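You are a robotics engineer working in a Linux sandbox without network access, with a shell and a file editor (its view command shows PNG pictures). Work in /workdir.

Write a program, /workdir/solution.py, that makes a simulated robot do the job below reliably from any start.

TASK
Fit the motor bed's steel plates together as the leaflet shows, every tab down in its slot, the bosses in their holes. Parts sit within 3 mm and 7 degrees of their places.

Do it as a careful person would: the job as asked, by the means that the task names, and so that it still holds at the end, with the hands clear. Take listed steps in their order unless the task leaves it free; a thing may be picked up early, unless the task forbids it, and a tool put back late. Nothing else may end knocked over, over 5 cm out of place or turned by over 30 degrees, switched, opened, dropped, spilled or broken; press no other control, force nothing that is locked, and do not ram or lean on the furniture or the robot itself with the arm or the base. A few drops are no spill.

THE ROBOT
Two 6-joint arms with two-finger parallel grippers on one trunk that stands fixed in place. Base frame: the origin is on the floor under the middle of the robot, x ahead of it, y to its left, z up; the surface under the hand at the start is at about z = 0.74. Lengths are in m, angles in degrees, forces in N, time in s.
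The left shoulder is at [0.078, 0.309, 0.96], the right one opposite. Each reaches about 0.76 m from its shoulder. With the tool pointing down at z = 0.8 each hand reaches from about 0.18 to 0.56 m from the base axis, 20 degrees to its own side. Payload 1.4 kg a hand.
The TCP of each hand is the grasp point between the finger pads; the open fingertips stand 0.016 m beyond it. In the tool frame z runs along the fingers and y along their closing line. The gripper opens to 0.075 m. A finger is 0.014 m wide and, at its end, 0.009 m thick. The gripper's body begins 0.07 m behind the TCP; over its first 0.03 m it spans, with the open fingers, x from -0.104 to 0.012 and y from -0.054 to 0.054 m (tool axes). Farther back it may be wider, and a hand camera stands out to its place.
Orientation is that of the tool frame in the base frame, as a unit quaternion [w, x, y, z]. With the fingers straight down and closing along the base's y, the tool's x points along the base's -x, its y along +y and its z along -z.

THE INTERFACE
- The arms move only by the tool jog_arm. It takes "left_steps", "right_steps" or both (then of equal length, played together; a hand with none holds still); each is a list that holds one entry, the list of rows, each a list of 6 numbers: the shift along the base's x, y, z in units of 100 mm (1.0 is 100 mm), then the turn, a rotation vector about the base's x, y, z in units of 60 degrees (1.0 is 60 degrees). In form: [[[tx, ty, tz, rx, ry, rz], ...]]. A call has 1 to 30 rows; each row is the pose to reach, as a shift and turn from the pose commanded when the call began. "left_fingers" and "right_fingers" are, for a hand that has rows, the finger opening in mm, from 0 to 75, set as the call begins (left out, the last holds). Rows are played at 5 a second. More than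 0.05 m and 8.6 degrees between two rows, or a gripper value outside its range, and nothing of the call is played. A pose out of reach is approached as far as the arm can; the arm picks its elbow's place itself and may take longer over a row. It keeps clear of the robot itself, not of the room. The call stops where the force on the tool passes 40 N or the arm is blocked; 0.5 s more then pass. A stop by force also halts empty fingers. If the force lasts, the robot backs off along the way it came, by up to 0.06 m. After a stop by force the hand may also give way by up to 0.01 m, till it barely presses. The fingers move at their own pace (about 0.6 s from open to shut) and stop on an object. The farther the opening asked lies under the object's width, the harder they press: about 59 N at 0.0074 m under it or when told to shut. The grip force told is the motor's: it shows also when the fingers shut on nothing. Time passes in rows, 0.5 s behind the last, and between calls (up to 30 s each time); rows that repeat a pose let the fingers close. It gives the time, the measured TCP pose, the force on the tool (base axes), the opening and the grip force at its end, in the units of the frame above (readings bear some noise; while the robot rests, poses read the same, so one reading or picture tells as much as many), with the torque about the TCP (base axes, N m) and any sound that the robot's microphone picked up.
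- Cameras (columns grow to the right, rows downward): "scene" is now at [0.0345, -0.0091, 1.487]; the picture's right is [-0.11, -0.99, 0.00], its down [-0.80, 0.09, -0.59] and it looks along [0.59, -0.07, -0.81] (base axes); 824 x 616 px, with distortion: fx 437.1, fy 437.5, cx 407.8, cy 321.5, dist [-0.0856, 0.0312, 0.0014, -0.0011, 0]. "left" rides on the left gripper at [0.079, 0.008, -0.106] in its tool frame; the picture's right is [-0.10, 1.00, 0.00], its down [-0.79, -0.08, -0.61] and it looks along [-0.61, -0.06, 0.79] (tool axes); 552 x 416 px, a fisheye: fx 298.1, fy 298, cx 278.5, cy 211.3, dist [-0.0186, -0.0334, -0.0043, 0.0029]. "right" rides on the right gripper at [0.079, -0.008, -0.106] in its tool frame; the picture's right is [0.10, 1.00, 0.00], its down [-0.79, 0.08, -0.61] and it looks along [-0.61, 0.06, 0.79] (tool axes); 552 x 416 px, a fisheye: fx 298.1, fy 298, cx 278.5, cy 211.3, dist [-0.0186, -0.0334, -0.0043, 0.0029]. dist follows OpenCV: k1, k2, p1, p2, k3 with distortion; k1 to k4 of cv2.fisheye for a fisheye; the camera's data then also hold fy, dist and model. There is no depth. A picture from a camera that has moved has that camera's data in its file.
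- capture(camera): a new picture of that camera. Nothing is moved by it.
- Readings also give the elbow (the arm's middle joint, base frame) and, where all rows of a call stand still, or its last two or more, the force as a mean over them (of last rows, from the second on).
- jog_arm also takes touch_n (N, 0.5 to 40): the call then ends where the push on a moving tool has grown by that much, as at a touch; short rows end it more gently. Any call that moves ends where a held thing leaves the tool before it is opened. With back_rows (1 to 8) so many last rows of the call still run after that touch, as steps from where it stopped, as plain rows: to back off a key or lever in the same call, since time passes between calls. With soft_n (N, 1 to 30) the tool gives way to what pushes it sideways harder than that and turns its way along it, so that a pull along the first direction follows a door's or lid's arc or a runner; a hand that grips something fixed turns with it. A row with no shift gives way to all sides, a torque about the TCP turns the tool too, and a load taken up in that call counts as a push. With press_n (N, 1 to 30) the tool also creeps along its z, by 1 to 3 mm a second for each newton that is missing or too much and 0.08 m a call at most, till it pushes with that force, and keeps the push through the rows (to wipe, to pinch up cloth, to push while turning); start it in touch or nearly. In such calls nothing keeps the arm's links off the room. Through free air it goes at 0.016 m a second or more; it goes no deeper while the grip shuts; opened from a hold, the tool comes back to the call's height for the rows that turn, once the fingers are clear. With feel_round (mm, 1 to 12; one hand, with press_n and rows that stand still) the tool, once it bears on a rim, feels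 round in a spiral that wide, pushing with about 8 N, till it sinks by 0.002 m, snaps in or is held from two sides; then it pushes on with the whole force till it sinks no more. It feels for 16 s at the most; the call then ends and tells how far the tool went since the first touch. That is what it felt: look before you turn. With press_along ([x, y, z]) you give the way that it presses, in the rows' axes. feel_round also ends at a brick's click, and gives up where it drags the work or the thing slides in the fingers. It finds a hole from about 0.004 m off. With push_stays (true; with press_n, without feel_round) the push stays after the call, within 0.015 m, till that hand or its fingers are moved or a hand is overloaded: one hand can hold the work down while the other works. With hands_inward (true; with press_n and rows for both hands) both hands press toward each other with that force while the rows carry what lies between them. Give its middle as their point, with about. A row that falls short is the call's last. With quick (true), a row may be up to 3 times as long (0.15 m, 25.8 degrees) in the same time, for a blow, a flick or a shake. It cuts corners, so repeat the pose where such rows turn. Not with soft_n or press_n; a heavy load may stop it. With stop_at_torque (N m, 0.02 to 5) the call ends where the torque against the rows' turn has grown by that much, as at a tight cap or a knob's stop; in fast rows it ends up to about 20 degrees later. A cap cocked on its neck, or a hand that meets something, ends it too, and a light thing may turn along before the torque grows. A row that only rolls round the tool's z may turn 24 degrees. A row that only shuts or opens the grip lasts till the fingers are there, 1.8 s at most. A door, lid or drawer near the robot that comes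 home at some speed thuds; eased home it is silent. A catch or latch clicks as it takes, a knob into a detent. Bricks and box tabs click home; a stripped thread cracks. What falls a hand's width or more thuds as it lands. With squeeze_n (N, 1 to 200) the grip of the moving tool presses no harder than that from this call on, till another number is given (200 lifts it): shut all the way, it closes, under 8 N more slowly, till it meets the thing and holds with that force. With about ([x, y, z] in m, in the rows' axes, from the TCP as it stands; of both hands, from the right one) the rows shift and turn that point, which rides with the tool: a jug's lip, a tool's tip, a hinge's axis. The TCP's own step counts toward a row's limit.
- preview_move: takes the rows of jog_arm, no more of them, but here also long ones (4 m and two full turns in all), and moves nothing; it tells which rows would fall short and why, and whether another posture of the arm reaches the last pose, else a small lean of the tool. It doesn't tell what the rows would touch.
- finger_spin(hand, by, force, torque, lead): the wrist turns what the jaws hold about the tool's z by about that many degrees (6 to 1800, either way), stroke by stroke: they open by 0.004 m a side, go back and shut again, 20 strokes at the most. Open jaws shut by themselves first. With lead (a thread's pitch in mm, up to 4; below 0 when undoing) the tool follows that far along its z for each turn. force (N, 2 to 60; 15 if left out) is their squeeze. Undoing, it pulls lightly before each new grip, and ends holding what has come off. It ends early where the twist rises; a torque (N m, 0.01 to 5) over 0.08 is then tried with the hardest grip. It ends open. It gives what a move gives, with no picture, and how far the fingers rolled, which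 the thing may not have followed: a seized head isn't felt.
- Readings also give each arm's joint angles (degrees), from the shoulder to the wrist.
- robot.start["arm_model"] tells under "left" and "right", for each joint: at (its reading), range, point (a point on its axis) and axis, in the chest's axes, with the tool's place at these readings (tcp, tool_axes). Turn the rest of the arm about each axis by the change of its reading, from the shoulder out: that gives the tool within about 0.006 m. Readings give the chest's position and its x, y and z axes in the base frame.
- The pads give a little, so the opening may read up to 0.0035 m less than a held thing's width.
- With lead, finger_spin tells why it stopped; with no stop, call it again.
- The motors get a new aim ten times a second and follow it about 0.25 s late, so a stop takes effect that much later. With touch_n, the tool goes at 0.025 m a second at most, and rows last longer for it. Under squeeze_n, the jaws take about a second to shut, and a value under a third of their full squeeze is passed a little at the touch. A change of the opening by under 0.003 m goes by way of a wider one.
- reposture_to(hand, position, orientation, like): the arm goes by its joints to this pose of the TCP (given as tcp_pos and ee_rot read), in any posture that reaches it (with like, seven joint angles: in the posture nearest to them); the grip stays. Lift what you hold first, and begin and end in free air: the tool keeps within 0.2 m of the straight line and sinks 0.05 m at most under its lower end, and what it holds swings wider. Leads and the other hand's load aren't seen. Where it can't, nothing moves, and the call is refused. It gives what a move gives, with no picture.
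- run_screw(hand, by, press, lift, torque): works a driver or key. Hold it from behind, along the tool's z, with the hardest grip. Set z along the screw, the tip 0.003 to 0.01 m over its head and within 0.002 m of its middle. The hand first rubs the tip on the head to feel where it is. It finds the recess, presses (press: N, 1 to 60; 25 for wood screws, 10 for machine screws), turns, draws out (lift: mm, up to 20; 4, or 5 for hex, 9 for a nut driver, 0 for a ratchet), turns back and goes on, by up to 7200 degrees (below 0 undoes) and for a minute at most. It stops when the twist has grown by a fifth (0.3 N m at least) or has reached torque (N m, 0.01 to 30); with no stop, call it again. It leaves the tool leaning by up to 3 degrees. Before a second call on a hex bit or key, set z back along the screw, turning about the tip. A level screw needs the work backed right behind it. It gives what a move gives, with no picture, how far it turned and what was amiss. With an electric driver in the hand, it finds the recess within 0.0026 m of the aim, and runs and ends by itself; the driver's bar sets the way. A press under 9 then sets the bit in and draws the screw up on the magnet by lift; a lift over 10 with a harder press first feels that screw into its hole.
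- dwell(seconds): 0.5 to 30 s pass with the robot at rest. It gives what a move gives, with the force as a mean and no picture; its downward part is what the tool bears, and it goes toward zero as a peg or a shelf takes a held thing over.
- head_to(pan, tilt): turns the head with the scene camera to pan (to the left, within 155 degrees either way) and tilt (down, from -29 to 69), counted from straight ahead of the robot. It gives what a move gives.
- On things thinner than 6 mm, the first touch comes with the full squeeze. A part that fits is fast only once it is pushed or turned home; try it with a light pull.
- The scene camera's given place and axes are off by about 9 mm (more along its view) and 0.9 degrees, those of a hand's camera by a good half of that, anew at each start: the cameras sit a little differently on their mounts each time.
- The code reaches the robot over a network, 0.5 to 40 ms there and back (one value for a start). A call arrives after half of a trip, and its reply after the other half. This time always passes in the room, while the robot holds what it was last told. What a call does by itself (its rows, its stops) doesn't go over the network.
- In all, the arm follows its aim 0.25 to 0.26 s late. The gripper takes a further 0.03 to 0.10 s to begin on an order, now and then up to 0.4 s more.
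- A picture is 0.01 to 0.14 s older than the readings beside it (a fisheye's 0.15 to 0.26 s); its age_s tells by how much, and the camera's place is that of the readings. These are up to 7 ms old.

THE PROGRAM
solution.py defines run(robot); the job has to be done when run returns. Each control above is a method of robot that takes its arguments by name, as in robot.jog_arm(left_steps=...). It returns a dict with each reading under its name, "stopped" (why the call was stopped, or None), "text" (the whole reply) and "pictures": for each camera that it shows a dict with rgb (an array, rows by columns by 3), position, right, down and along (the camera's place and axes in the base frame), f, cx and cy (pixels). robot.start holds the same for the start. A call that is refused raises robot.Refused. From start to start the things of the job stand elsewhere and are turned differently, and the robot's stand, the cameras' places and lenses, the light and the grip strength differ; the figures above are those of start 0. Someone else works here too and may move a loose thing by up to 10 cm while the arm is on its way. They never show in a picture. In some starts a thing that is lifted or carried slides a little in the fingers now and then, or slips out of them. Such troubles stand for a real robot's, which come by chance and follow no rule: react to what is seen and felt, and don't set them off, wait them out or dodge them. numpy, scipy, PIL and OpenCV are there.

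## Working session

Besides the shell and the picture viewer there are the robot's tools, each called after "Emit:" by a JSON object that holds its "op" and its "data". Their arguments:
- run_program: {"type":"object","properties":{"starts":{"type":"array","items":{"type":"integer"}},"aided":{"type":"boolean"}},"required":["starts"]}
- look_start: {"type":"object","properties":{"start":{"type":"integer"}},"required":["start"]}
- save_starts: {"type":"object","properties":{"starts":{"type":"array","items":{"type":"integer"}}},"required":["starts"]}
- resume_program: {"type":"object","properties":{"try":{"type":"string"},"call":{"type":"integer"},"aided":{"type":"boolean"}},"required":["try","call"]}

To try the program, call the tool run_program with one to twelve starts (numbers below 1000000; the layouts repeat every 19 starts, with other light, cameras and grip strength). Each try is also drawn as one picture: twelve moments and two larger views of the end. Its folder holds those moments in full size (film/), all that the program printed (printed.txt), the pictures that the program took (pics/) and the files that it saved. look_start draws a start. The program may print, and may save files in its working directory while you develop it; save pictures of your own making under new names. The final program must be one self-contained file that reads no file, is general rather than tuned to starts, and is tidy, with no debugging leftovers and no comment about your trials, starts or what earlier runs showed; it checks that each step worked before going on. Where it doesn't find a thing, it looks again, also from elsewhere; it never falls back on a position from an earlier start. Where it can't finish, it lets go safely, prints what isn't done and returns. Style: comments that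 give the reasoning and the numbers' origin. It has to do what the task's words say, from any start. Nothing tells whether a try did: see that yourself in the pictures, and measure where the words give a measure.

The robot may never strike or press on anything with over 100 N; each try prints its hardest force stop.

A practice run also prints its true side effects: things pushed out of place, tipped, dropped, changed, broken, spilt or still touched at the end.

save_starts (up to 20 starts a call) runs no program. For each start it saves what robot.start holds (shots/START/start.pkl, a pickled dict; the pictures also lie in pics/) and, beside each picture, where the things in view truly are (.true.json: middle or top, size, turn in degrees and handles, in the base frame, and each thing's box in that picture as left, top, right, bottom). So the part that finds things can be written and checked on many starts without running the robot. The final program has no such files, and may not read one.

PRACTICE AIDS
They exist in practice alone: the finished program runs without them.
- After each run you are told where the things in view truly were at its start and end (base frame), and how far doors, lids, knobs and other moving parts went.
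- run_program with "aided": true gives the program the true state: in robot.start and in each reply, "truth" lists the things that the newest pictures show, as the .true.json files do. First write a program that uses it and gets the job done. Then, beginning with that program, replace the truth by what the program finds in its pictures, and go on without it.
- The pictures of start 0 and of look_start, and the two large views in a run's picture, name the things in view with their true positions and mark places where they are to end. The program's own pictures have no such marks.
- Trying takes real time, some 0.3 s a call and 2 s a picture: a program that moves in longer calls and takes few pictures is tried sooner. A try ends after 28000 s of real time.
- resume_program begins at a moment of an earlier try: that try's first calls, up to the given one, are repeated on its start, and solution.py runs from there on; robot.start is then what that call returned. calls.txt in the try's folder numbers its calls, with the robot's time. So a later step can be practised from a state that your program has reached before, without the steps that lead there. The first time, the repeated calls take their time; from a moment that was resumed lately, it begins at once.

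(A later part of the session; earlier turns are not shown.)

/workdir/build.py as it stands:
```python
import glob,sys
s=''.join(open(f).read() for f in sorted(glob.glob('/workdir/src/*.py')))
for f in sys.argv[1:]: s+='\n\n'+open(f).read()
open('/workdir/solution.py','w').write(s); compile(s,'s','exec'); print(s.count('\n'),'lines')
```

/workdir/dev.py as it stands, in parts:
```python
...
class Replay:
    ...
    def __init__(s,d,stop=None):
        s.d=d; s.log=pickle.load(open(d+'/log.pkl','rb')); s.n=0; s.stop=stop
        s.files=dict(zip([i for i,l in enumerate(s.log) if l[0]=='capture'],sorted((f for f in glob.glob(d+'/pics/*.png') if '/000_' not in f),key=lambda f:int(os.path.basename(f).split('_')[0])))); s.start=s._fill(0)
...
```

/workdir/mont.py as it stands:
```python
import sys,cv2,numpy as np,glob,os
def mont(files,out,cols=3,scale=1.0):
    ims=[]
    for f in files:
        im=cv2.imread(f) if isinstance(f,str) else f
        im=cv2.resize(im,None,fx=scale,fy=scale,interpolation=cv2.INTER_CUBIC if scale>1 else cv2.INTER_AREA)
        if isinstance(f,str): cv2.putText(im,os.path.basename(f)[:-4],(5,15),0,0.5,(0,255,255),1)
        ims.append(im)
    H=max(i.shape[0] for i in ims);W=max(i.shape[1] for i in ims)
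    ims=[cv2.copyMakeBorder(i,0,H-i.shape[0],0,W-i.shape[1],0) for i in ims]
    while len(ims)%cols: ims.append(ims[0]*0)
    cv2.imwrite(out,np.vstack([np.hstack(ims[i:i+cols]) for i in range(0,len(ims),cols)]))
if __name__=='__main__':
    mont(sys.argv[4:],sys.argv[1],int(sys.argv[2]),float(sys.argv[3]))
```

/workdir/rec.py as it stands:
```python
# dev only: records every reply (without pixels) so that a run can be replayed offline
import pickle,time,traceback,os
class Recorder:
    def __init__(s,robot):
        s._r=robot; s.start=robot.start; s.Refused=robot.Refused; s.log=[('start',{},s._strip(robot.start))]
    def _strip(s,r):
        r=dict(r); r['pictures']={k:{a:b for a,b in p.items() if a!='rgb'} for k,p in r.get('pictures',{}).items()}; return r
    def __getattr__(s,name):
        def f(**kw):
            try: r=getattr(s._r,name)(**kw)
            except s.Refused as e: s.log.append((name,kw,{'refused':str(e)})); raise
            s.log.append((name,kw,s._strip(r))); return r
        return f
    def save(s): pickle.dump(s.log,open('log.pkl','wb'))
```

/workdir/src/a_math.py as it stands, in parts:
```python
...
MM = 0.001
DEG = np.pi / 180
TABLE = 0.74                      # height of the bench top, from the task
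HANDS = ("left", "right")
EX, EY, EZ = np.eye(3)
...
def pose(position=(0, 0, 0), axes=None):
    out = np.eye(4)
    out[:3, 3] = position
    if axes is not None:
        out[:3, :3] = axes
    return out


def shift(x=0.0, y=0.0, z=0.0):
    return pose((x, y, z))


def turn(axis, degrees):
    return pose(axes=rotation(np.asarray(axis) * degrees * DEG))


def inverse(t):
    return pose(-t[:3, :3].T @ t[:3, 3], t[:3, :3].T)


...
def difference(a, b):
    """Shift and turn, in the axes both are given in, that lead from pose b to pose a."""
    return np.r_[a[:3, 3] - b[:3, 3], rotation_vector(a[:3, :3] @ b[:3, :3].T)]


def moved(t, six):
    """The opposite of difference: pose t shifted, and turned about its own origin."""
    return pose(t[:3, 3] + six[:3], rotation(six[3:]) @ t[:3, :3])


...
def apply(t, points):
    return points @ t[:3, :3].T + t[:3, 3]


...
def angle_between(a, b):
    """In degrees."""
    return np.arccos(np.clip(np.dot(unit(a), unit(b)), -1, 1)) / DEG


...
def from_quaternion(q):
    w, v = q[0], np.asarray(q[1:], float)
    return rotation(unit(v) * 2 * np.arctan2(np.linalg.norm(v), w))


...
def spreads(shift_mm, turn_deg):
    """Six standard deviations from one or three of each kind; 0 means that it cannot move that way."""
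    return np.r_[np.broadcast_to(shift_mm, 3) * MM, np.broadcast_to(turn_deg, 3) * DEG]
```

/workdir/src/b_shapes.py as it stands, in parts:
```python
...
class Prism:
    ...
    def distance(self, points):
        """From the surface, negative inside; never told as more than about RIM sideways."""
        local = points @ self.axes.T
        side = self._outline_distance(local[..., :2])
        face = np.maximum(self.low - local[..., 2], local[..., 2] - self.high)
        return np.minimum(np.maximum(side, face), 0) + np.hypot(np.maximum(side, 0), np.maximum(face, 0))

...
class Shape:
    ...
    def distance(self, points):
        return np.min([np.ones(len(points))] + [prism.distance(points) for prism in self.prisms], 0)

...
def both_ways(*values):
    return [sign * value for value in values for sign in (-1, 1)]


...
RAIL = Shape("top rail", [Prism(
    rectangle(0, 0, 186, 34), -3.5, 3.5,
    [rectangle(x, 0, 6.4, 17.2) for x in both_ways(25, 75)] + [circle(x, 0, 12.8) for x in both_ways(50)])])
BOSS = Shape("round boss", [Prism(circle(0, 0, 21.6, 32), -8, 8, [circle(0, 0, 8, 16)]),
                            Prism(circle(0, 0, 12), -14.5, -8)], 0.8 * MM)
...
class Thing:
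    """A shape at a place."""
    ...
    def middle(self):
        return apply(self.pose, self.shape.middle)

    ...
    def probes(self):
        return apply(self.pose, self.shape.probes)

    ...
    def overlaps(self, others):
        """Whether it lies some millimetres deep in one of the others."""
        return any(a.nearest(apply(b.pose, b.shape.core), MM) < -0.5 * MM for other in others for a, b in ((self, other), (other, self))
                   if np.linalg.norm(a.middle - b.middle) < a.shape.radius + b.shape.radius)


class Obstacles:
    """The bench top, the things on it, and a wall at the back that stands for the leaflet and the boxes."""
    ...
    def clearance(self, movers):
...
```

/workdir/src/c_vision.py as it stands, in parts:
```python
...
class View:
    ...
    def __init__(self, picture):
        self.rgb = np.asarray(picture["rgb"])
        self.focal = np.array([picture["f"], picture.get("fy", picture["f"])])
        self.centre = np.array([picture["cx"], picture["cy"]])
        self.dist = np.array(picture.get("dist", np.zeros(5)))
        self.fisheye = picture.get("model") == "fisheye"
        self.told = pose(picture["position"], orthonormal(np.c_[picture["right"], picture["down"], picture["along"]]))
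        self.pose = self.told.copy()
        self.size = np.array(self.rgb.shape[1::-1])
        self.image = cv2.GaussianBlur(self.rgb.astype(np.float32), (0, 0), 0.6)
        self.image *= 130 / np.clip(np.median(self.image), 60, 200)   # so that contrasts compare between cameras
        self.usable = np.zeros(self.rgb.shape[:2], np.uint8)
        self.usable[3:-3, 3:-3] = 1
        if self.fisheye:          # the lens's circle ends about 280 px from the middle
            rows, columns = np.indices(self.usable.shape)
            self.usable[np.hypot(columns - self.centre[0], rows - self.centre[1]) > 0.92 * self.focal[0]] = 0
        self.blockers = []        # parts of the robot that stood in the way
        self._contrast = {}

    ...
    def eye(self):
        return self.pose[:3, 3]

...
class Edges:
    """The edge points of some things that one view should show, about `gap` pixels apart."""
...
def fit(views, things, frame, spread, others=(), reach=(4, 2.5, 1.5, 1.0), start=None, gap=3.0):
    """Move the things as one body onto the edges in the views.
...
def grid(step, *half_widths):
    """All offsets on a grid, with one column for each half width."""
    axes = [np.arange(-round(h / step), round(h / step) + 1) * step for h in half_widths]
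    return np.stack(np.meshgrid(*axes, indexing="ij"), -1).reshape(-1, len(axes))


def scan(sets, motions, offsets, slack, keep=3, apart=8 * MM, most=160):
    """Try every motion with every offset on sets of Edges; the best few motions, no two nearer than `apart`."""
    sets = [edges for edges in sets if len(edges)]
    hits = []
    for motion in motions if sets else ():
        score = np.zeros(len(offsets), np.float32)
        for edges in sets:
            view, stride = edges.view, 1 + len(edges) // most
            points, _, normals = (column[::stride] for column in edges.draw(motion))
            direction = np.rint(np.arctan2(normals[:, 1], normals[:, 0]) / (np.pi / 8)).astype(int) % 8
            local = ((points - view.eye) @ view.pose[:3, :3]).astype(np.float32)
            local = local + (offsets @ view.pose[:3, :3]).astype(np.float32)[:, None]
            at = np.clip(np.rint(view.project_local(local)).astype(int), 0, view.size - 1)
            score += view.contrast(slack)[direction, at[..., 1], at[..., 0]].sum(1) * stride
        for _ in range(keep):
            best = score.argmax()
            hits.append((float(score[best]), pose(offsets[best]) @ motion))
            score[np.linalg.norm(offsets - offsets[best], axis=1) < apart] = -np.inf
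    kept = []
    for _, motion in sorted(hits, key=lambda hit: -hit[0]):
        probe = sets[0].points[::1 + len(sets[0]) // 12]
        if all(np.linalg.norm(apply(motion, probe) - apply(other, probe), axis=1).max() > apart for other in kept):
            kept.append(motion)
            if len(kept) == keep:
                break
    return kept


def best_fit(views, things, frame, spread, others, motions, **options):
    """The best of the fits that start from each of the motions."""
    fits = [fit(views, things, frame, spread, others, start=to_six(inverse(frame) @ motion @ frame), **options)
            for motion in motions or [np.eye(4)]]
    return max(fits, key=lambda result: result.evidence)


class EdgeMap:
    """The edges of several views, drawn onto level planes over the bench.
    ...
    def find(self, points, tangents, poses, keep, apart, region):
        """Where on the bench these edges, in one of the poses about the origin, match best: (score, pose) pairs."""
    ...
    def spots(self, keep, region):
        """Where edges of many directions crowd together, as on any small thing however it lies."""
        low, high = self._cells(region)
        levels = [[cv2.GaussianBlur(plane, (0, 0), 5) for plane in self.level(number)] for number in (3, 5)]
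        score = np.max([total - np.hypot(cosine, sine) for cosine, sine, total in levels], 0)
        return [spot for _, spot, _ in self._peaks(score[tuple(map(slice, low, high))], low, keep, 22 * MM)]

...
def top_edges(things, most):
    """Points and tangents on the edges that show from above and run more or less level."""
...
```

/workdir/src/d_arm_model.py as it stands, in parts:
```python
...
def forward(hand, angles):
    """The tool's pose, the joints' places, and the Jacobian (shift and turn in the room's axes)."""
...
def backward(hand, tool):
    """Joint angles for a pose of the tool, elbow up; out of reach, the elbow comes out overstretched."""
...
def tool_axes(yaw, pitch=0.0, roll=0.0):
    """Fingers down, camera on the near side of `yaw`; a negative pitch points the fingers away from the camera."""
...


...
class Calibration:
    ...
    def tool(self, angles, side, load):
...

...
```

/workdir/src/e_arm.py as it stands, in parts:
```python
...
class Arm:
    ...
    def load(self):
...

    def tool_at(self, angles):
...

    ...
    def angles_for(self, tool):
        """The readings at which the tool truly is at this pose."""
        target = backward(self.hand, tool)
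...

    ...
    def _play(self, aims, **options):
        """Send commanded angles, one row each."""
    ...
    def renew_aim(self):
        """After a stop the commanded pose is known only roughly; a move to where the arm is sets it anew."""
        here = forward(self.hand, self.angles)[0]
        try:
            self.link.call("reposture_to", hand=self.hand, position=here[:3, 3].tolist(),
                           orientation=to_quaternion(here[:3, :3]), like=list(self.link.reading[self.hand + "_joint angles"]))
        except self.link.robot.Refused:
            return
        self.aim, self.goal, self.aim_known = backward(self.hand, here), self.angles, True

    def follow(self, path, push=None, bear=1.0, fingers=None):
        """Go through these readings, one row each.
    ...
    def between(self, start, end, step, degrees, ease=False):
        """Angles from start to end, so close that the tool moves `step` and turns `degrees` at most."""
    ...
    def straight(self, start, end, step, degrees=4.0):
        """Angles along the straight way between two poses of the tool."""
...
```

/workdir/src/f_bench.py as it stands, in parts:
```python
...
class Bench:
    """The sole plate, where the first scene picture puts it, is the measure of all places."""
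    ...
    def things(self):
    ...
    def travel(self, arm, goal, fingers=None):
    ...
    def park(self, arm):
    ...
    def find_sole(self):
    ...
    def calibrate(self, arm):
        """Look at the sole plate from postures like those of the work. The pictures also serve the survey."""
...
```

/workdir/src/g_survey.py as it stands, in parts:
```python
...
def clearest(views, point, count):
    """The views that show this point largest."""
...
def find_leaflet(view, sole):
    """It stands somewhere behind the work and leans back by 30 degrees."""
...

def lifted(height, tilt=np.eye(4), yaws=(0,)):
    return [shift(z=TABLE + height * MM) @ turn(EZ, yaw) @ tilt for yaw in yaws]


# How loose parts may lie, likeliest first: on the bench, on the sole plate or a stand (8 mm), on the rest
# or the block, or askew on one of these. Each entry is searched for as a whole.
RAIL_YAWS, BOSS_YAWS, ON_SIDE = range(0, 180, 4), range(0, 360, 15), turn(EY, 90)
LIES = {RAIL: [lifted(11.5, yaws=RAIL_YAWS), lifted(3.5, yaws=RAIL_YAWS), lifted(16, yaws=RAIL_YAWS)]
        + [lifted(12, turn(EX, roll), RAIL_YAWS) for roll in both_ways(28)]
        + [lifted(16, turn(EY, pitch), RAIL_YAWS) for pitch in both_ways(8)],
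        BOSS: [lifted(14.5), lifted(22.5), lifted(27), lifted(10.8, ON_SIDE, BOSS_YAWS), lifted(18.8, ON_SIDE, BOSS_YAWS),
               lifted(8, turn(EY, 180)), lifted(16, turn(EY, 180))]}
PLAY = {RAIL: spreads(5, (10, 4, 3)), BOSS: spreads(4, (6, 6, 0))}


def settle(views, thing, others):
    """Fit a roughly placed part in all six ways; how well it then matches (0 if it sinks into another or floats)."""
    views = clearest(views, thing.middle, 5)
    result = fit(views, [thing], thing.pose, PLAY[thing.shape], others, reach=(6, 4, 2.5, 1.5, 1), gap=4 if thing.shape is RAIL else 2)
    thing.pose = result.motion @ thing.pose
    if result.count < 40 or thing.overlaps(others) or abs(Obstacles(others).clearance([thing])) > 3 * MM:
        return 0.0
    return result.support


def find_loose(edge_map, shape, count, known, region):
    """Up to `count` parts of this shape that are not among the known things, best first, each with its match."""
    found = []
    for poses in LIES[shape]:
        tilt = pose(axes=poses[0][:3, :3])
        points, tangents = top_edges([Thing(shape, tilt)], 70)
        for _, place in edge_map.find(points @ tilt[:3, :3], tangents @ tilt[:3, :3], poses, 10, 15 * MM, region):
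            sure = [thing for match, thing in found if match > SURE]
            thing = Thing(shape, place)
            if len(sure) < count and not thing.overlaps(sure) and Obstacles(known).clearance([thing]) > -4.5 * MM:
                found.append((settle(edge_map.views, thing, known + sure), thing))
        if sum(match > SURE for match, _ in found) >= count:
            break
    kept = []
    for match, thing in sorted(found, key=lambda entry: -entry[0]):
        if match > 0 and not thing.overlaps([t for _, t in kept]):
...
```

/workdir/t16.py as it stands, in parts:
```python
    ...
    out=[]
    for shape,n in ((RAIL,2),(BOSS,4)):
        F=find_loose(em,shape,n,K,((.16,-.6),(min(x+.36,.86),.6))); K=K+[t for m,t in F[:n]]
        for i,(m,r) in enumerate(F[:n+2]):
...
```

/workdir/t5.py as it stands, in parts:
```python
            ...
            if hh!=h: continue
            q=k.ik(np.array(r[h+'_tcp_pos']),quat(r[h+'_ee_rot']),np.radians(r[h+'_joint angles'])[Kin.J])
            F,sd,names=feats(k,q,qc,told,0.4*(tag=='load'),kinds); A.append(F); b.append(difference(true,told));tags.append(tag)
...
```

```bash
cd /workdir && python3 - <<'EOF'
s=open('src/c_vision.py').read()
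s=s.replace('''the best few motions, no two nearer than `apart`."""''','''the best few, with scores, no two nearer than `apart`."""''')
s=s.replace('''    for _, motion in sorted(hits, key=lambda hit: -hit[0]):''','''    for score, motion in sorted(hits, key=lambda hit: -hit[0]):''').replace("> apart for other in kept):\n            kept.append(motion)","> apart for _, other in kept):\n            kept.append((score, motion))")
s=s.replace('''def best_fit(views, things, frame, spread, others, motions, **options):
    """The best of the fits that start from each of the motions."""''','''def best_fit(views, things, frame, spread, others, hits, **options):
    """The best of the fits that start from each of a scan's hits."""''').replace("for motion in motions or [np.eye(4)]]","for _, motion in hits or [(0, np.eye(4))]]")
open('src/c_vision.py','w').write(s)
s=open('src/g_survey.py').read()
s=s[:s.index("def lifted(")]+'''def lifted(height, tilt=np.eye(4), yaws=(0,)):
    return [shift(z=TABLE + height) @ turn(EZ, yaw) @ tilt for yaw in yaws]


def settle(views, thing, others):
    """Fit a roughly placed rail or boss; how well it then matches (0 if it sinks into another thing or floats)."""
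    frame, spread, gap = ((thing.pose, spreads(5, (10, 4, 3)), 4) if thing.shape is RAIL
                          else (pose(thing.middle), spreads(3, (2, 2, 8)), 2))
    result = fit(clearest(views, thing.middle, 5), [thing], frame, spread, others, reach=(5, 3.5, 2.5, 1.5, 1), gap=gap)
    thing.pose = result.motion @ thing.pose
    if result.count < 40 or thing.overlaps(others) or abs(Obstacles(others).clearance([thing])) > 3 * MM:
        return 0.0
    return result.support


def distinct(found):
    """Of (match, thing) pairs, the best that leave each other room."""
    kept = []
    for match, thing in sorted(found, key=lambda entry: -entry[0]):
        if match > 0 and not thing.overlaps([t for _, t in kept]):
            kept.append((match, thing))
    return kept


def find_rails(views, known, count, region):
    """Rails lie flat on the sole plate or the bench, on the rest or the block, or askew on one of these."""
    edge_map, yaws = EdgeMap(views, known), range(0, 180, 4)
    lies = ([lifted(height * MM, yaws=yaws) for height in (11.5, 3.5, 16)]
            + [lifted(12 * MM, turn(EX, roll), yaws) for roll in both_ways(25)]
            + [lifted(16 * MM, turn(EY, pitch), yaws) for pitch in both_ways(8)])
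    found, sure = [], []
    for poses in lies:
        for _, place in edge_map.find(*top_edges([Thing(RAIL, np.eye(4))], 70), poses, 5, 15 * MM, region):
            rail = Thing(RAIL, place)
            if not rail.overlaps(sure):
                found = distinct(found + [(settle(views, rail, known + sure), rail)])
                sure = [thing for match, thing in found if match > 0.68]
            if len(sure) >= count:
                return found
    return found


def surfaces(spot, things):
    """Heights over the bench of what a small thing near this spot may rest on."""
    columns = spot + grid(8 * MM, 8 * MM, 8 * MM)
    levels = np.arange(0.5, 75) * MM
    points = np.c_[np.repeat(columns, len(levels), 0), np.tile(TABLE + levels, len(columns))]
    inside = np.any([thing.shape.distance(apply(inverse(thing.pose), points)) < 0 for thing in things], 0)
    tops = (inside.reshape(len(columns), -1) * (levels + 0.5 * MM)).max(1)
    heights, votes = np.unique(np.round(tops / (4 * MM)) * 4 * MM, return_counts=True)
    return heights[np.argsort(-votes)[:2]]


def boss_at(views, spot, known, reach=13 * MM):
    """The likeliest boss near a spot, on its spigot, on its side or on its head, and how well it matches."""
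    views, offsets = clearest(views, np.r_[spot, TABLE + 12 * MM], 4), grid(1.5 * MM, reach, reach, 0)
    near = [thing for thing in known if np.linalg.norm(thing.middle[:2] - spot) < thing.shape.radius + 0.12]
    best = (0.0, None)
    for rise, tilt, yaws in ((14.5, 0, [0]), (10.8, 90, range(0, 360, 20)), (8, 180, [0])):
        hits = []
        for height in surfaces(spot, known):
            for place in lifted(height + rise * MM, turn(EY, tilt), yaws):
                boss = Thing(BOSS, shift(*spot) @ place)
                sets = [Edges(view, [boss], near, 2) for view in views]
                hits += [(score, motion @ boss.pose) for score, motion in scan(sets, [np.eye(4)], offsets, 1.0, 1)]
        for _, place in sorted(hits, key=lambda hit: -hit[0])[:3]:
            boss = Thing(BOSS, place)
            # A boss on its head looks much like one on its spigot, and is far less likely.
            best = max(best, (settle(views, boss, known) - 0.06 * (tilt == 180), boss), key=lambda entry: entry[0])
        if best[0] > 0.67:
            break
    return best


def find_bosses(views, known, count, region):
    found = []
    for spot in EdgeMap(views, known).spots(count + 7, region):
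        found = distinct(found + [boss_at(views, spot, known)])
        if sum(match > 0.6 for match, _ in found) >= count:
            break
    return found
'''
open('src/g_survey.py','w').write(s)
s=open('t16.py').read()
s=s[:s.index("    out=[]\n    for shape")]+'''    out=[]; L=find_leaflet(views[0],sole); K.append(L)
    for shape,n,f in ((RAIL,2,find_rails),(BOSS,4,find_bosses)):
        F=f(views,K,n,((.16,-.6),(L.pose[0,3]+.02,.6))); K=K+[t for m,t in F[:n]]
        for i,(m,r) in enumerate(F[:n+2]):
            t=min([t for t in T if t['name']==shape.name],key=lambda t:np.linalg.norm(t['p']-r.middle)); d=np.linalg.norm(r.middle-t['p'])*1000
            out.append('%s%.2f:%.0fmm,%.0f/%d'%('(' if i==n else '',m,d,angle_between(r.pose[:3,2],EZ),t['tilt']))
        out.append('%.0fs |'%(time.time()-t0))
    print(s,*out)
    pickle.dump([(t.shape.name,t.pose) for t in K],open('v/all%d.pkl'%s,'wb'))
'''
open('t16.py','w').write(s)
EOF
(python3 t16.py 0 1 2 3 4 5 6 7 8 9 > v/o1.txt 2>&1 &  python3 t16.py 10 11 12 13 14 15 16 17 18 > v/o2.txt 2>&1; wait); cat v/o1.txt v/o2.txt
cat > t20.py <<'EOF'
exec(open('dev.py').read())
X=[];Y=[]
for d in ['runs/010_start%d'%i for i in range(4)]:
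    R=Replay(d); b=Bench(R); orig=Arm._play
    def play(s,aims,**o):
        orig(s,aims,**o); r=s.link.reading; J=forward(s.hand,s.angles)[2]
        X.append(s.aim-s.angles); Y.append(J.T@np.r_[r[s.hand+'_ft_force'],r[s.hand+'_moment']])
    Arm._play=play
    for arm in b.arms.values(): b.park(arm)
    b.find_sole()
    for h in HANDS: b.calibrate(b.arms[h])
    Arm._play=orig
X=np.array(X);Y=np.array(Y)
for j in range(6):
    k=np.polyfit(X[:,j],Y[:,j],1); print(j+1,k,np.std(Y[:,j]-np.polyval(k,X[:,j])),np.corrcoef(X[:,j],Y[:,j])[0,1])
EOF
python3 t20.py
```

```text
0 0.83:1mm,0/0 0.81:1mm,0/0 11s | 0.77:0mm,1/0 0.66:0mm,2/0 0.64:1mm,3/0 0.61:1mm,90/90 17s |
1 0.79:1mm,0/0 0.78:1mm,1/0 9s | 0.77:1mm,1/0 0.77:1mm,1/0 0.73:1mm,2/0 0.69:1mm,2/0 13s |
2 0.78:1mm,17/17 0.73:1mm,0/0 14s | 0.69:1mm,3/0 0.64:1mm,2/0 0.64:1mm,1/0 0.58:1mm,1/0 (0.48:458mm,90/0 0.25:611mm,92/0 24s |
3 0.86:1mm,0/0 0.74:1mm,37/36 18s | 0.81:1mm,1/0 0.71:2mm,2/0 0.71:1mm,91/90 0.70:1mm,1/0 22s |
4 0.81:0mm,1/1 0.77:1mm,0/0 6s | 0.73:1mm,2/0 0.69:1mm,1/0 0.66:1mm,3/0 0.66:1mm,2/0 11s |
5 0.80:0mm,7/7 0.80:0mm,1/0 11s | 0.73:1mm,2/0 0.67:1mm,0/0 0.64:1mm,4/0 0.63:1mm,2/0 16s |
6 0.82:0mm,0/0 0.79:1mm,12/12 34s | 0.81:1mm,1/0 0.71:1mm,3/0 0.69:1mm,3/0 0.69:1mm,2/0 37s |
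7 0.80:1mm,1/0 0.75:1mm,6/6 13s | 0.77:0mm,1/0 0.68:0mm,2/0 0.65:1mm,1/0 0.61:1mm,87/90 21s |
8 0.82:1mm,1/0 0.81:1mm,0/0 9s | 0.80:1mm,1/0 0.71:1mm,1/0 0.68:1mm,2/0 0.66:1mm,2/0 14s |
9 0.78:1mm,2/2 0.74:1mm,0/0 6s | 0.80:1mm,1/0 0.78:1mm,1/0 0.60:1mm,90/90 0.57:1mm,89/90 (0.44:440mm,90/90 17s |
10 0.78:1mm,0/0 0.78:1mm,16/15 8s | 0.81:1mm,1/0 0.69:2mm,3/0 0.68:2mm,2/0 0.60:1mm,90/90 (0.51:503mm,90/90 0.31:21mm,84/0 16s |
11 0.81:0mm,0/0 0.75:1mm,25/25 22s | 0.82:0mm,1/0 0.72:1mm,3/0 0.69:1mm,2/0 0.66:1mm,1/0 25s |
12 0.85:1mm,0/0 0.84:0mm,0/0 13s | 0.79:0mm,0/0 0.71:1mm,2/0 0.70:7mm,90/90 0.69:1mm,1/0 19s |
13 0.83:1mm,0/0 0.78:1mm,1/0 10s | 0.80:1mm,1/0 0.74:1mm,2/0 0.72:1mm,2/0 0.65:1mm,2/0 13s |
14 0.81:1mm,0/0 0.76:0mm,3/3 5s | 0.76:2mm,3/0 0.73:0mm,2/0 0.68:1mm,2/0 0.61:1mm,1/0 8s |
15 0.83:1mm,0/0 0.77:1mm,22/22 10s | 0.84:1mm,1/0 0.69:2mm,2/0 0.64:2mm,2/0 0.63:2mm,1/0 16s |
16 0.81:1mm,0/0 0.80:1mm,1/0 7s | 0.80:1mm,2/0 0.79:1mm,1/0 0.76:1mm,2/0 0.60:1mm,2/0 11s |
17 0.80:1mm,18/18 0.80:1mm,1/0 18s | 0.78:1mm,2/0 0.71:1mm,3/0 0.64:1mm,2/0 0.56:190mm,91/0 (0.55:5mm,91/0 0.37:424mm,93/0 27s |
18 0.77:1mm,0/0 0.70:1mm,6/6 7s | 0.70:1mm,2/0 0.69:1mm,3/0 0.68:0mm,3/0 0.55:3mm,88/0 (0.34:152mm,92/0 17s |
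1 [-25.4    0.02] 0.2082485146572599 -0.5078343404983829
2 [18.93  0.15] 0.29964141106613357 0.5915420803942613
3 [-59.38   0.11] 0.5792251002648134 -0.7282471638545679
4 [23.01  0.17] 0.5108247163506604 0.5238774515570027
5 [2.4  0.01] 0.09439727912866956 0.17664525509375856
6 [-7.84 -0.01] 0.07234512227188337 -0.6118632576772054
```

```bash
cd /workdir
cat > e6.py <<'EOF'
def run(robot):
    robot=Recorder(robot); np.set_printoptions(precision=2,suppress=True,linewidth=200)
    try:
        b=Bench(robot)
        for arm in b.arms.values(): b.park(arm)
        b.find_sole(); arm=b.arms['right']; b.calibrate(arm); rng=np.random.default_rng(0)
        g=arm.angles_for(pose(b.sole.pose[:3,3]+[0,0,0.13],tool_axes(90,-25))); b.travel(arm,g)
        J=forward('right',g)[2]
        def rep(name,E):
            E=np.array(E); print(name,'joint mean',E.mean(0)/DEG,'sd',E.std(0)/DEG,'tool sd',(E@J.T).std(0)*np.r_[[1000]*3,[1/DEG]*3])
        def dith(n,per,a0,a1):
            sg=rng.choice([-1,1],6)
            arm._play([g+sg*arm.FRICTION*(a0+(a1-a0)*i/(n-1))*(1 if (i//per)%2 else -1) for i in range(n)]+[g])
        for name,f in (('plain',lambda:None),('d1',lambda:dith(24,1,3,0.8)),('d2',lambda:dith(28,2,2.0,0.7)),('d3',lambda:dith(12,1,2.2,0.8))):
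            E=[]
            for k in range(8):
                arm.trim[:]=0
                away=g+rng.choice([-1,1],6)*2.5*DEG; arm.follow(arm.between(arm.goal,away,.02,3)); arm.follow(arm.between(arm.goal,g,.01,1.5)); f(); E.append(arm.angles-g)
            rep(name,E)
        # slow ramps: smallest steps
        for j in range(6):
            arm._play([g]); out=[]
            for k in range(14):
                a=g.copy(); a[j]+=arm.FRICTION[j]*(0.6+0.17*k); arm._play([a]); out.append((arm.angles-g)[j]/DEG)
            print('ramp',j+1,'step %.2f'%(arm.FRICTION[j]*.17/DEG),np.array(out))
        arm._play([g]); arm.goal=g
        # touch tests
        for pitch in (0,20,35,-20,-40,-50,-58,-66):
            at=np.array([0.45+0.0028*max(-pitch,0)-0.003*max(pitch,0),-0.53,TABLE]); R=tool_axes(-25,pitch)
            b.floor=TABLE
            top=arm.angles_for(pose(at+[0,0,0.13],R)); b.travel(arm,top,fingers=0.02)
            out=[]
            for z in np.arange(0.07,-0.021,-0.01):
                arm.follow(arm.straight(arm.tool_at(arm.goal),pose(at+[0,0,z],R),0.008)); 
                T=arm.things(); out.append([z*1000,(arm.tool[2,3]-TABLE)*1000,(min(t.probes[:,2].min() for t in T[:2])-TABLE)*1000,(T[3].probes[:,2].min()-TABLE)*1000])
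                if out[-1][1]-out[-1][0]>14: break
            print('pitch',pitch,[np.round(o,1).tolist() for o in out[-3:]],robot.log[-1][2]['right_ft_force'])
            arm.follow(arm.straight(arm.tool_at(arm.goal),arm.tool_at(top),0.02))
    except Exception: traceback.print_exc()
    finally: robot.save()
EOF
python3 build.py rec.py e6.py
```

```text
1371 lines
```

Emit:
{"op": "run_program", "data": {"starts": [1]}}

```text
start 1: the program ran to its end; ended at 96 s after 48 calls; force stops 0; side effects: none; picture: runs/012_start1/film.png
truly, at the start (base frame, m): square middle rib middle [0.435, 0.298, 0.779], turned 5.0 degrees; long rib middle [0.469, -0.311, 0.78], turned -1.0 degrees; sloped end rib middle [0.431, 0.349, 0.783], turned 5.0 degrees; lifting eye middle [0.419, -0.255, 0.78], turned -1.0 degrees; top rail middle [0.481, -0.172, 0.751], turned 168.0 degrees; square middle rib middle [0.44, 0.246, 0.779], turned 5.0 degrees; long rib middle [0.468, -0.366, 0.78], turned -1.0 degrees; sloped end rib middle [0.444, 0.194, 0.783], turned 5.0 degrees; lifting eye middle [0.519, -0.256, 0.78], turned -1.0 degrees; top rail middle [0.658, 0.166, 0.757], turned -98.0 degrees; round boss middle [0.44, -0.071, 0.759], turned -19.0 degrees; round boss middle [0.675, -0.122, 0.751], turned 105.0 degrees; round boss middle [0.531, 0.043, 0.751], turned 164.0 degrees; round boss middle [0.401, -0.466, 0.751], turned 35.0 degrees; long plate stand middle [0.469, -0.311, 0.753], turned -91.0 degrees; sole plate middle [0.425, -0.035, 0.744], turned -90.0 degrees
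truly, at the end (base frame, m): square middle rib middle [0.435, 0.298, 0.779], turned 5.0 degrees; long rib middle [0.469, -0.311, 0.78], turned -1.0 degrees; sloped end rib middle [0.431, 0.349, 0.783], turned 5.0 degrees; lifting eye middle [0.419, -0.255, 0.78], turned -1.0 degrees; top rail middle [0.481, -0.172, 0.751], turned 168.0 degrees; square middle rib middle [0.44, 0.246, 0.779], turned 5.0 degrees; long rib middle [0.468, -0.366, 0.78], turned -1.0 degrees; sloped end rib middle [0.444, 0.194, 0.783], turned 5.0 degrees; lifting eye middle [0.519, -0.256, 0.78], turned -1.0 degrees; top rail middle [0.658, 0.166, 0.757], turned -98.0 degrees; round boss middle [0.44, -0.071, 0.759], turned -19.0 degrees; round boss middle [0.531, 0.043, 0.751], turned 164.0 degrees; round boss middle [0.401, -0.466, 0.751], turned 35.0 degrees; sole plate middle [0.425, -0.035, 0.744], turned -90.0 degrees; rail rest middle [0.626, 0.094, 0.747], turned -83.0 degrees; boss block middle [0.615, -0.185, 0.746], turned -90.0 degrees
plain joint mean [ 0.03  0.13  0.03  0.01 -0.12 -0.09] sd [0.07 0.17 0.17 0.16 0.15 0.16] tool sd [0.46 0.4  1.06 0.13 0.14 0.14]
Traceback (most recent call last):
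  File "solution.py", line 1349, in run
    away=g+rng.choice([-1,1],6)*2.5*DEG; arm.follow(arm.between(arm.goal,away,.02,3)); arm.follow(arm.between(arm.goal,g,.01,1.5)); f(); E.append(arm.angles-g)
                                                                                                                                    ~^^
  File "solution.py", line 1345, in <lambda>
    for name,f in (('plain',lambda:None),('d1',lambda:dith(24,1,3,0.8)),('d2',lambda:dith(28,2,2.0,0.7)),('d3',lambda:dith(12,1,2.2,0.8))):
                                                      ~~~~^^^^^^^^^^^^
  File "solution.py", line 1344, in dith
    arm._play([g+sg*arm.FRICTION*(a0+(a1-a0)*i/(n-1))*(1 if (i//per)%2 else -1) for i in range(n)]+[g])
    ~~~~~~~~~^^^^^^^^^^^^^^^^^^^^^^^^^^^^^^^^^^^^^^^^^^^^^^^^^^^^^^^^^^^^^^^^^^^^^^^^^^^^^^^^^^^^^^^^^^
  File "solution.py", line 938, in _play
    reply = self.link.call("jog_arm", **steps, **options)
  File "solution.py", line 874, in call
    self.reading = getattr(self.robot, control)(**arguments)
                   ~~~~~~~~~~~~~~~~~~~~~~~~~~~~^^^^^^^^^^^^^
  File "solution.py", line 1325, in f
    try: r=getattr(s._r,name)(**kw)
           ~~~~~~~~~~~~~~~~~~^^^^^^
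Refused: row 2 steps farther than a row can; nothing moved
```

```bash
cd /workdir && python3 - <<'EOF'
s=open('e6.py').read()
s=s.replace("sg=rng.choice([-1,1],6)\n","sg=np.array([1,1,-1,1,1,1])*rng.choice([-1,1])\n").replace("dith(24,1,3,0.8)","dith(24,1,2.5,0.8)")
open('e6.py','w').write(s)
EOF
python3 build.py rec.py e6.py
```

```text
1371 lines
```

Emit:
{"op": "run_program", "data": {"starts": [1]}}

```text
start 1: the program ran to its end; ended at 438 s after 283 calls; force stops 0; side effects: none; picture: runs/013_start1/film.png
truly, at the start (base frame, m): square middle rib middle [0.435, 0.298, 0.779], turned 5.0 degrees; long rib middle [0.469, -0.311, 0.78], turned -1.0 degrees; sloped end rib middle [0.431, 0.349, 0.783], turned 5.0 degrees; lifting eye middle [0.419, -0.255, 0.78], turned -1.0 degrees; top rail middle [0.481, -0.172, 0.751], turned 168.0 degrees; square middle rib middle [0.44, 0.246, 0.779], turned 5.0 degrees; long rib middle [0.468, -0.366, 0.78], turned -1.0 degrees; sloped end rib middle [0.444, 0.194, 0.783], turned 5.0 degrees; lifting eye middle [0.519, -0.256, 0.78], turned -1.0 degrees; top rail middle [0.658, 0.166, 0.757], turned -98.0 degrees; round boss middle [0.44, -0.071, 0.759], turned -19.0 degrees; round boss middle [0.675, -0.122, 0.751], turned 105.0 degrees; round boss middle [0.531, 0.043, 0.751], turned 164.0 degrees; round boss middle [0.401, -0.466, 0.751], turned 35.0 degrees; long plate stand middle [0.469, -0.311, 0.753], turned -91.0 degrees; sole plate middle [0.425, -0.035, 0.744], turned -90.0 degrees
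truly, at the end (base frame, m): square middle rib middle [0.435, 0.298, 0.779], turned 5.0 degrees; long rib middle [0.469, -0.311, 0.78], turned -1.0 degrees; sloped end rib middle [0.431, 0.349, 0.783], turned 5.0 degrees; lifting eye middle [0.419, -0.255, 0.78], turned -1.0 degrees; top rail middle [0.481, -0.172, 0.751], turned 168.0 degrees; square middle rib middle [0.44, 0.246, 0.779], turned 5.0 degrees; long rib middle [0.468, -0.366, 0.78], turned -1.0 degrees; sloped end rib middle [0.444, 0.194, 0.783], turned 5.0 degrees; lifting eye middle [0.519, -0.256, 0.78], turned -1.0 degrees; top rail middle [0.658, 0.166, 0.757], turned -98.0 degrees; round boss middle [0.44, -0.071, 0.759], turned -19.0 degrees; round boss middle [0.675, -0.122, 0.751], turned 105.0 degrees; round boss middle [0.531, 0.043, 0.751], turned 164.0 degrees; round boss middle [0.401, -0.466, 0.751], turned 35.0 degrees; carton of weld studs middle [0.895, -0.475, 0.78], turned -96.0 degrees; long plate stand middle [0.469, -0.311, 0.753], turned -91.0 degrees
plain joint mean [ 0.04  0.    0.18 -0.02 -0.11 -0.05] sd [0.08 0.16 0.25 0.2  0.11 0.11] tool sd [0.66 0.74 0.73 0.15 0.16 0.1 ]
d1 joint mean [-0.03  0.09  0.08  0.02 -0.08  0.  ] sd [0.05 0.04 0.08 0.11 0.05 0.09] tool sd [0.42 0.51 0.44 0.07 0.07 0.09]
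d2 joint mean [-0.02 -0.05  0.03  0.29  0.    0.02] sd [0.05 0.05 0.1  0.06 0.09 0.1 ] tool sd [0.51 0.24 0.48 0.08 0.1  0.1 ]
d3 joint mean [-0.02  0.    0.14  0.13 -0.1   0.08] sd [0.07 0.12 0.06 0.13 0.05 0.03] tool sd [0.41 0.75 1.03 0.1  0.13 0.09]
ramp 1 step 0.04 [0.03 0.03 0.03 0.13 0.13 0.13 0.13 0.23 0.33 0.43 0.43 0.53 0.53 0.63]
ramp 2 step 0.13 [0.01 0.01 0.01 0.01 0.01 0.01 0.51 0.51 0.51 1.01 1.01 1.11 1.21 1.31]
ramp 3 step 0.09 [0.45 0.45 0.55 0.55 0.65 0.65 0.65 0.65 1.25 1.25 1.35 1.35 1.45 1.45]
ramp 4 step 0.07 [-0.12  0.28  0.18  0.18  0.18  0.28  0.28  0.28  0.28  0.28  0.28  0.48  0.48  0.48]
ramp 5 step 0.06 [-0.05  0.15  0.15  0.15  0.15  0.15  0.15  0.15  0.15  0.25  0.25  0.25  0.25  0.25]
ramp 6 step 0.07 [-0.03  0.27  0.27  0.27  0.27  0.27  0.27  0.27  0.27  0.27  0.47  0.47  0.47  0.57]
pitch 0 [[20.0, 21.6, 5.6, 119.6], [10.0, 16.2, 0.1, 114.1], [0.0, 15.3, -0.7, 113.3]] [1.4, -0.4, 7.4]
pitch 20 [[20.0, 21.0, 3.6, 113.1], [10.0, 18.0, 0.5, 110.2], [0.0, 17.6, 0.1, 109.4]] [4.3, -2.6, 6.0]
pitch 35 [[20.0, 15.4, -2.9, 113.1], [10.0, 14.2, -4.2, 111.9], [0.0, 15.0, -3.4, 112.7]] [5.0, -1.4, 23.0]
pitch -20 [[20.0, 22.5, 5.0, 79.0], [10.0, 17.8, 0.3, 74.5], [0.0, 17.0, -0.5, 73.8]] [-3.2, 2.6, 8.6]
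pitch -40 [[20.0, 20.7, 3.8, 29.2], [10.0, 16.9, 0.1, 25.2], [0.0, 16.3, -0.4, 24.4]] [-7.1, 3.5, 10.9]
pitch -50 [[20.0, 19.7, 4.0, 3.6], [10.0, 16.1, 0.5, -2.6], [0.0, 15.2, -0.2, -4.9]] [-6.2, 3.8, 4.2]
pitch -58 [[20.0, 25.4, 11.0, -12.8], [10.0, 23.8, 9.5, -15.1], [0.0, 22.4, 8.0, -15.8]] [-7.5, 3.3, 12.2]
pitch -66 [[50.0, 56.5, 43.6, -0.2], [40.0, 46.2, 33.3, -10.5], [30.0, 45.3, 32.6, -12.2]] [-4.1, 3.0, 7.1]
```

```bash
cd /workdir && cat > t21.py <<'EOF'
exec(open('dev.py').read())
np.set_printoptions(precision=3)
L=pickle.load(open(sys.argv[1]+'/log.pkl','rb')); h='right'
class Lk: pass
lk=Lk(); lk.reading=L[0][2]; arm=Arm(lk,h); print({k:v for k,v in L[-1][2].items() if k.startswith('right') or k.startswith('chest')})
aim=None; X=[];Y=[];D=[]
for name,kw,r in L[1:]:
    if name=='capture': continue
    lk.reading=r
    if name=='reposture_to' and kw['hand']==h: aim=pose(kw['position'],from_quaternion(kw['orientation']))
    if name=='jog_arm' and h+'_steps' in kw:
        aim=moved(aim,np.array(kw[h+'_steps'][0][-1])*np.repeat([.1,60*DEG],3)); q=arm.angles; T,_,J=forward(h,q)
        X.append(backward(h,aim)-q); Y.append(-J.T@np.r_[r[h+'_ft_force'],r[h+'_moment']])
        D.append(difference(pose(r[h+'_tcp_pos'],from_quaternion(r[h+'_ee_rot'])),T))
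X=np.array(X);Y=np.array(Y);D=np.array(D)*np.r_[[1000]*3,[1/DEG]*3]; print(D.mean(0),D.std(0))
for j in range(6):
    k=np.polyfit(X[:,j],Y[:,j],1); print(j+1,k,np.std(Y[:,j]-np.polyval(k,X[:,j])),np.corrcoef(X[:,j],Y[:,j])[0,1],X[:,j].std()/DEG)
i=np.argsort(-np.abs(X[:,1:4]).sum(1))[:14]; print(np.c_[X[i]/DEG,Y[i]].round(2))
EOF
python3 t21.py runs/013_start1
```

```text
{'right_tcp_pos': [0.6376, -0.5344, 0.8765], 'right_ee_rot': [0.538, 0.173, 0.816, -0.123], 'right_ft_force': [-1.3, -1.2, -1.8], 'right_moment': [-0.02, -0.07, 0.01], 'right_gripper_width': 0.0205, 'right_grip_force': 0.0, 'right_joint angles': [-21.3, 45.0, 0.0, 91.2, -23.1, 93.3, 0.5], 'right_elbow': [0.2515, -0.3731, 1.1496], "right joints allow a turn about the tool's z of": [110.0, -120.0], 'chest position': [0.0001, 0.0001, 0.96], 'chest axes': [[1.0, 0.0, 0.0], [0.0, 1.0, 0.0], [0.0, 0.0, 1.0]]}
[-0.     0.008  0.022  0.005 -0.001  0.001] [0.234 0.276 0.268 0.057 0.068 0.057]
1 [32.353  0.001] 0.2661158430225816 0.3744544019610514 0.19032170934440928
2 [54.701  0.045] 0.7804524405828562 0.8389483327839041 1.2602146842146216
3 [43.414 -0.089] 0.7923464880452142 0.5479714264978734 0.6850226752867188
4 [ 3.976 -0.088] 0.5375170936513405 0.08933959120129592 0.6947529359526323
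5 [ 2.425 -0.001] 0.09887748163440285 0.14255458045151728 0.33643728460605954
6 [4.633 0.008] 0.07568002721683101 0.3063787067797272 0.3012512788157764
[[-0.32  8.08  4.26 -1.9  -0.39  0.27 -0.85 11.03  5.02 -0.72 -0.07 -0.01]
 [-0.31  8.88  0.16  0.2  -0.39  0.26 -0.69  9.96  4.61 -0.6  -0.08  0.05]
 [-0.29  7.48  1.06 -0.4  -0.38  0.25 -0.34  8.11  3.55 -0.85  0.03  0.01]
 [-0.28  6.28  1.56 -0.6  -0.37  0.24 -0.45  7.16  3.12 -0.78 -0.05 -0.  ]
 [-0.23  0.8   2.65 -4.2  -0.15  0.16 -0.22  3.33  2.02  0.33  0.15 -0.04]
 [-0.27  5.27  1.46 -0.6  -0.47  0.23 -0.45  6.08  2.75 -0.46 -0.07  0.06]
 [-0.17  2.08  1.69 -3.29  0.22  0.47 -0.34  3.26  0.79 -0.7  -0.01  0.06]
 [-0.12  1.59  2.12 -3.11 -0.28  0.3  -0.15  3.51  1.9   0.01  0.05  0.03]
 [-0.09  2.98 -0.4  -3.23  0.04  0.45 -0.05  3.59 -0.29 -1.03 -0.01 -0.02]
 [-0.12  2.56  0.69 -2.88  0.38  0.13  0.05  4.11  0.55 -0.46  0.07  0.06]
 [-0.36  4.47  0.96 -0.4  -0.46  0.22 -0.2   4.7   1.95 -0.7  -0.    0.06]
 [ 0.29 -1.73  1.67 -1.24  0.24 -0.45 -0.09  0.58  1.12  0.87 -0.   -0.04]
 [-0.16  1.02  1.43 -1.96  0.21  0.46 -0.03  1.76  0.63 -0.19  0.06  0.  ]
 [-0.11  0.65  1.81 -1.86 -0.28  0.29  0.16  1.36  0.08 -0.74  0.11  0.02]]
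```

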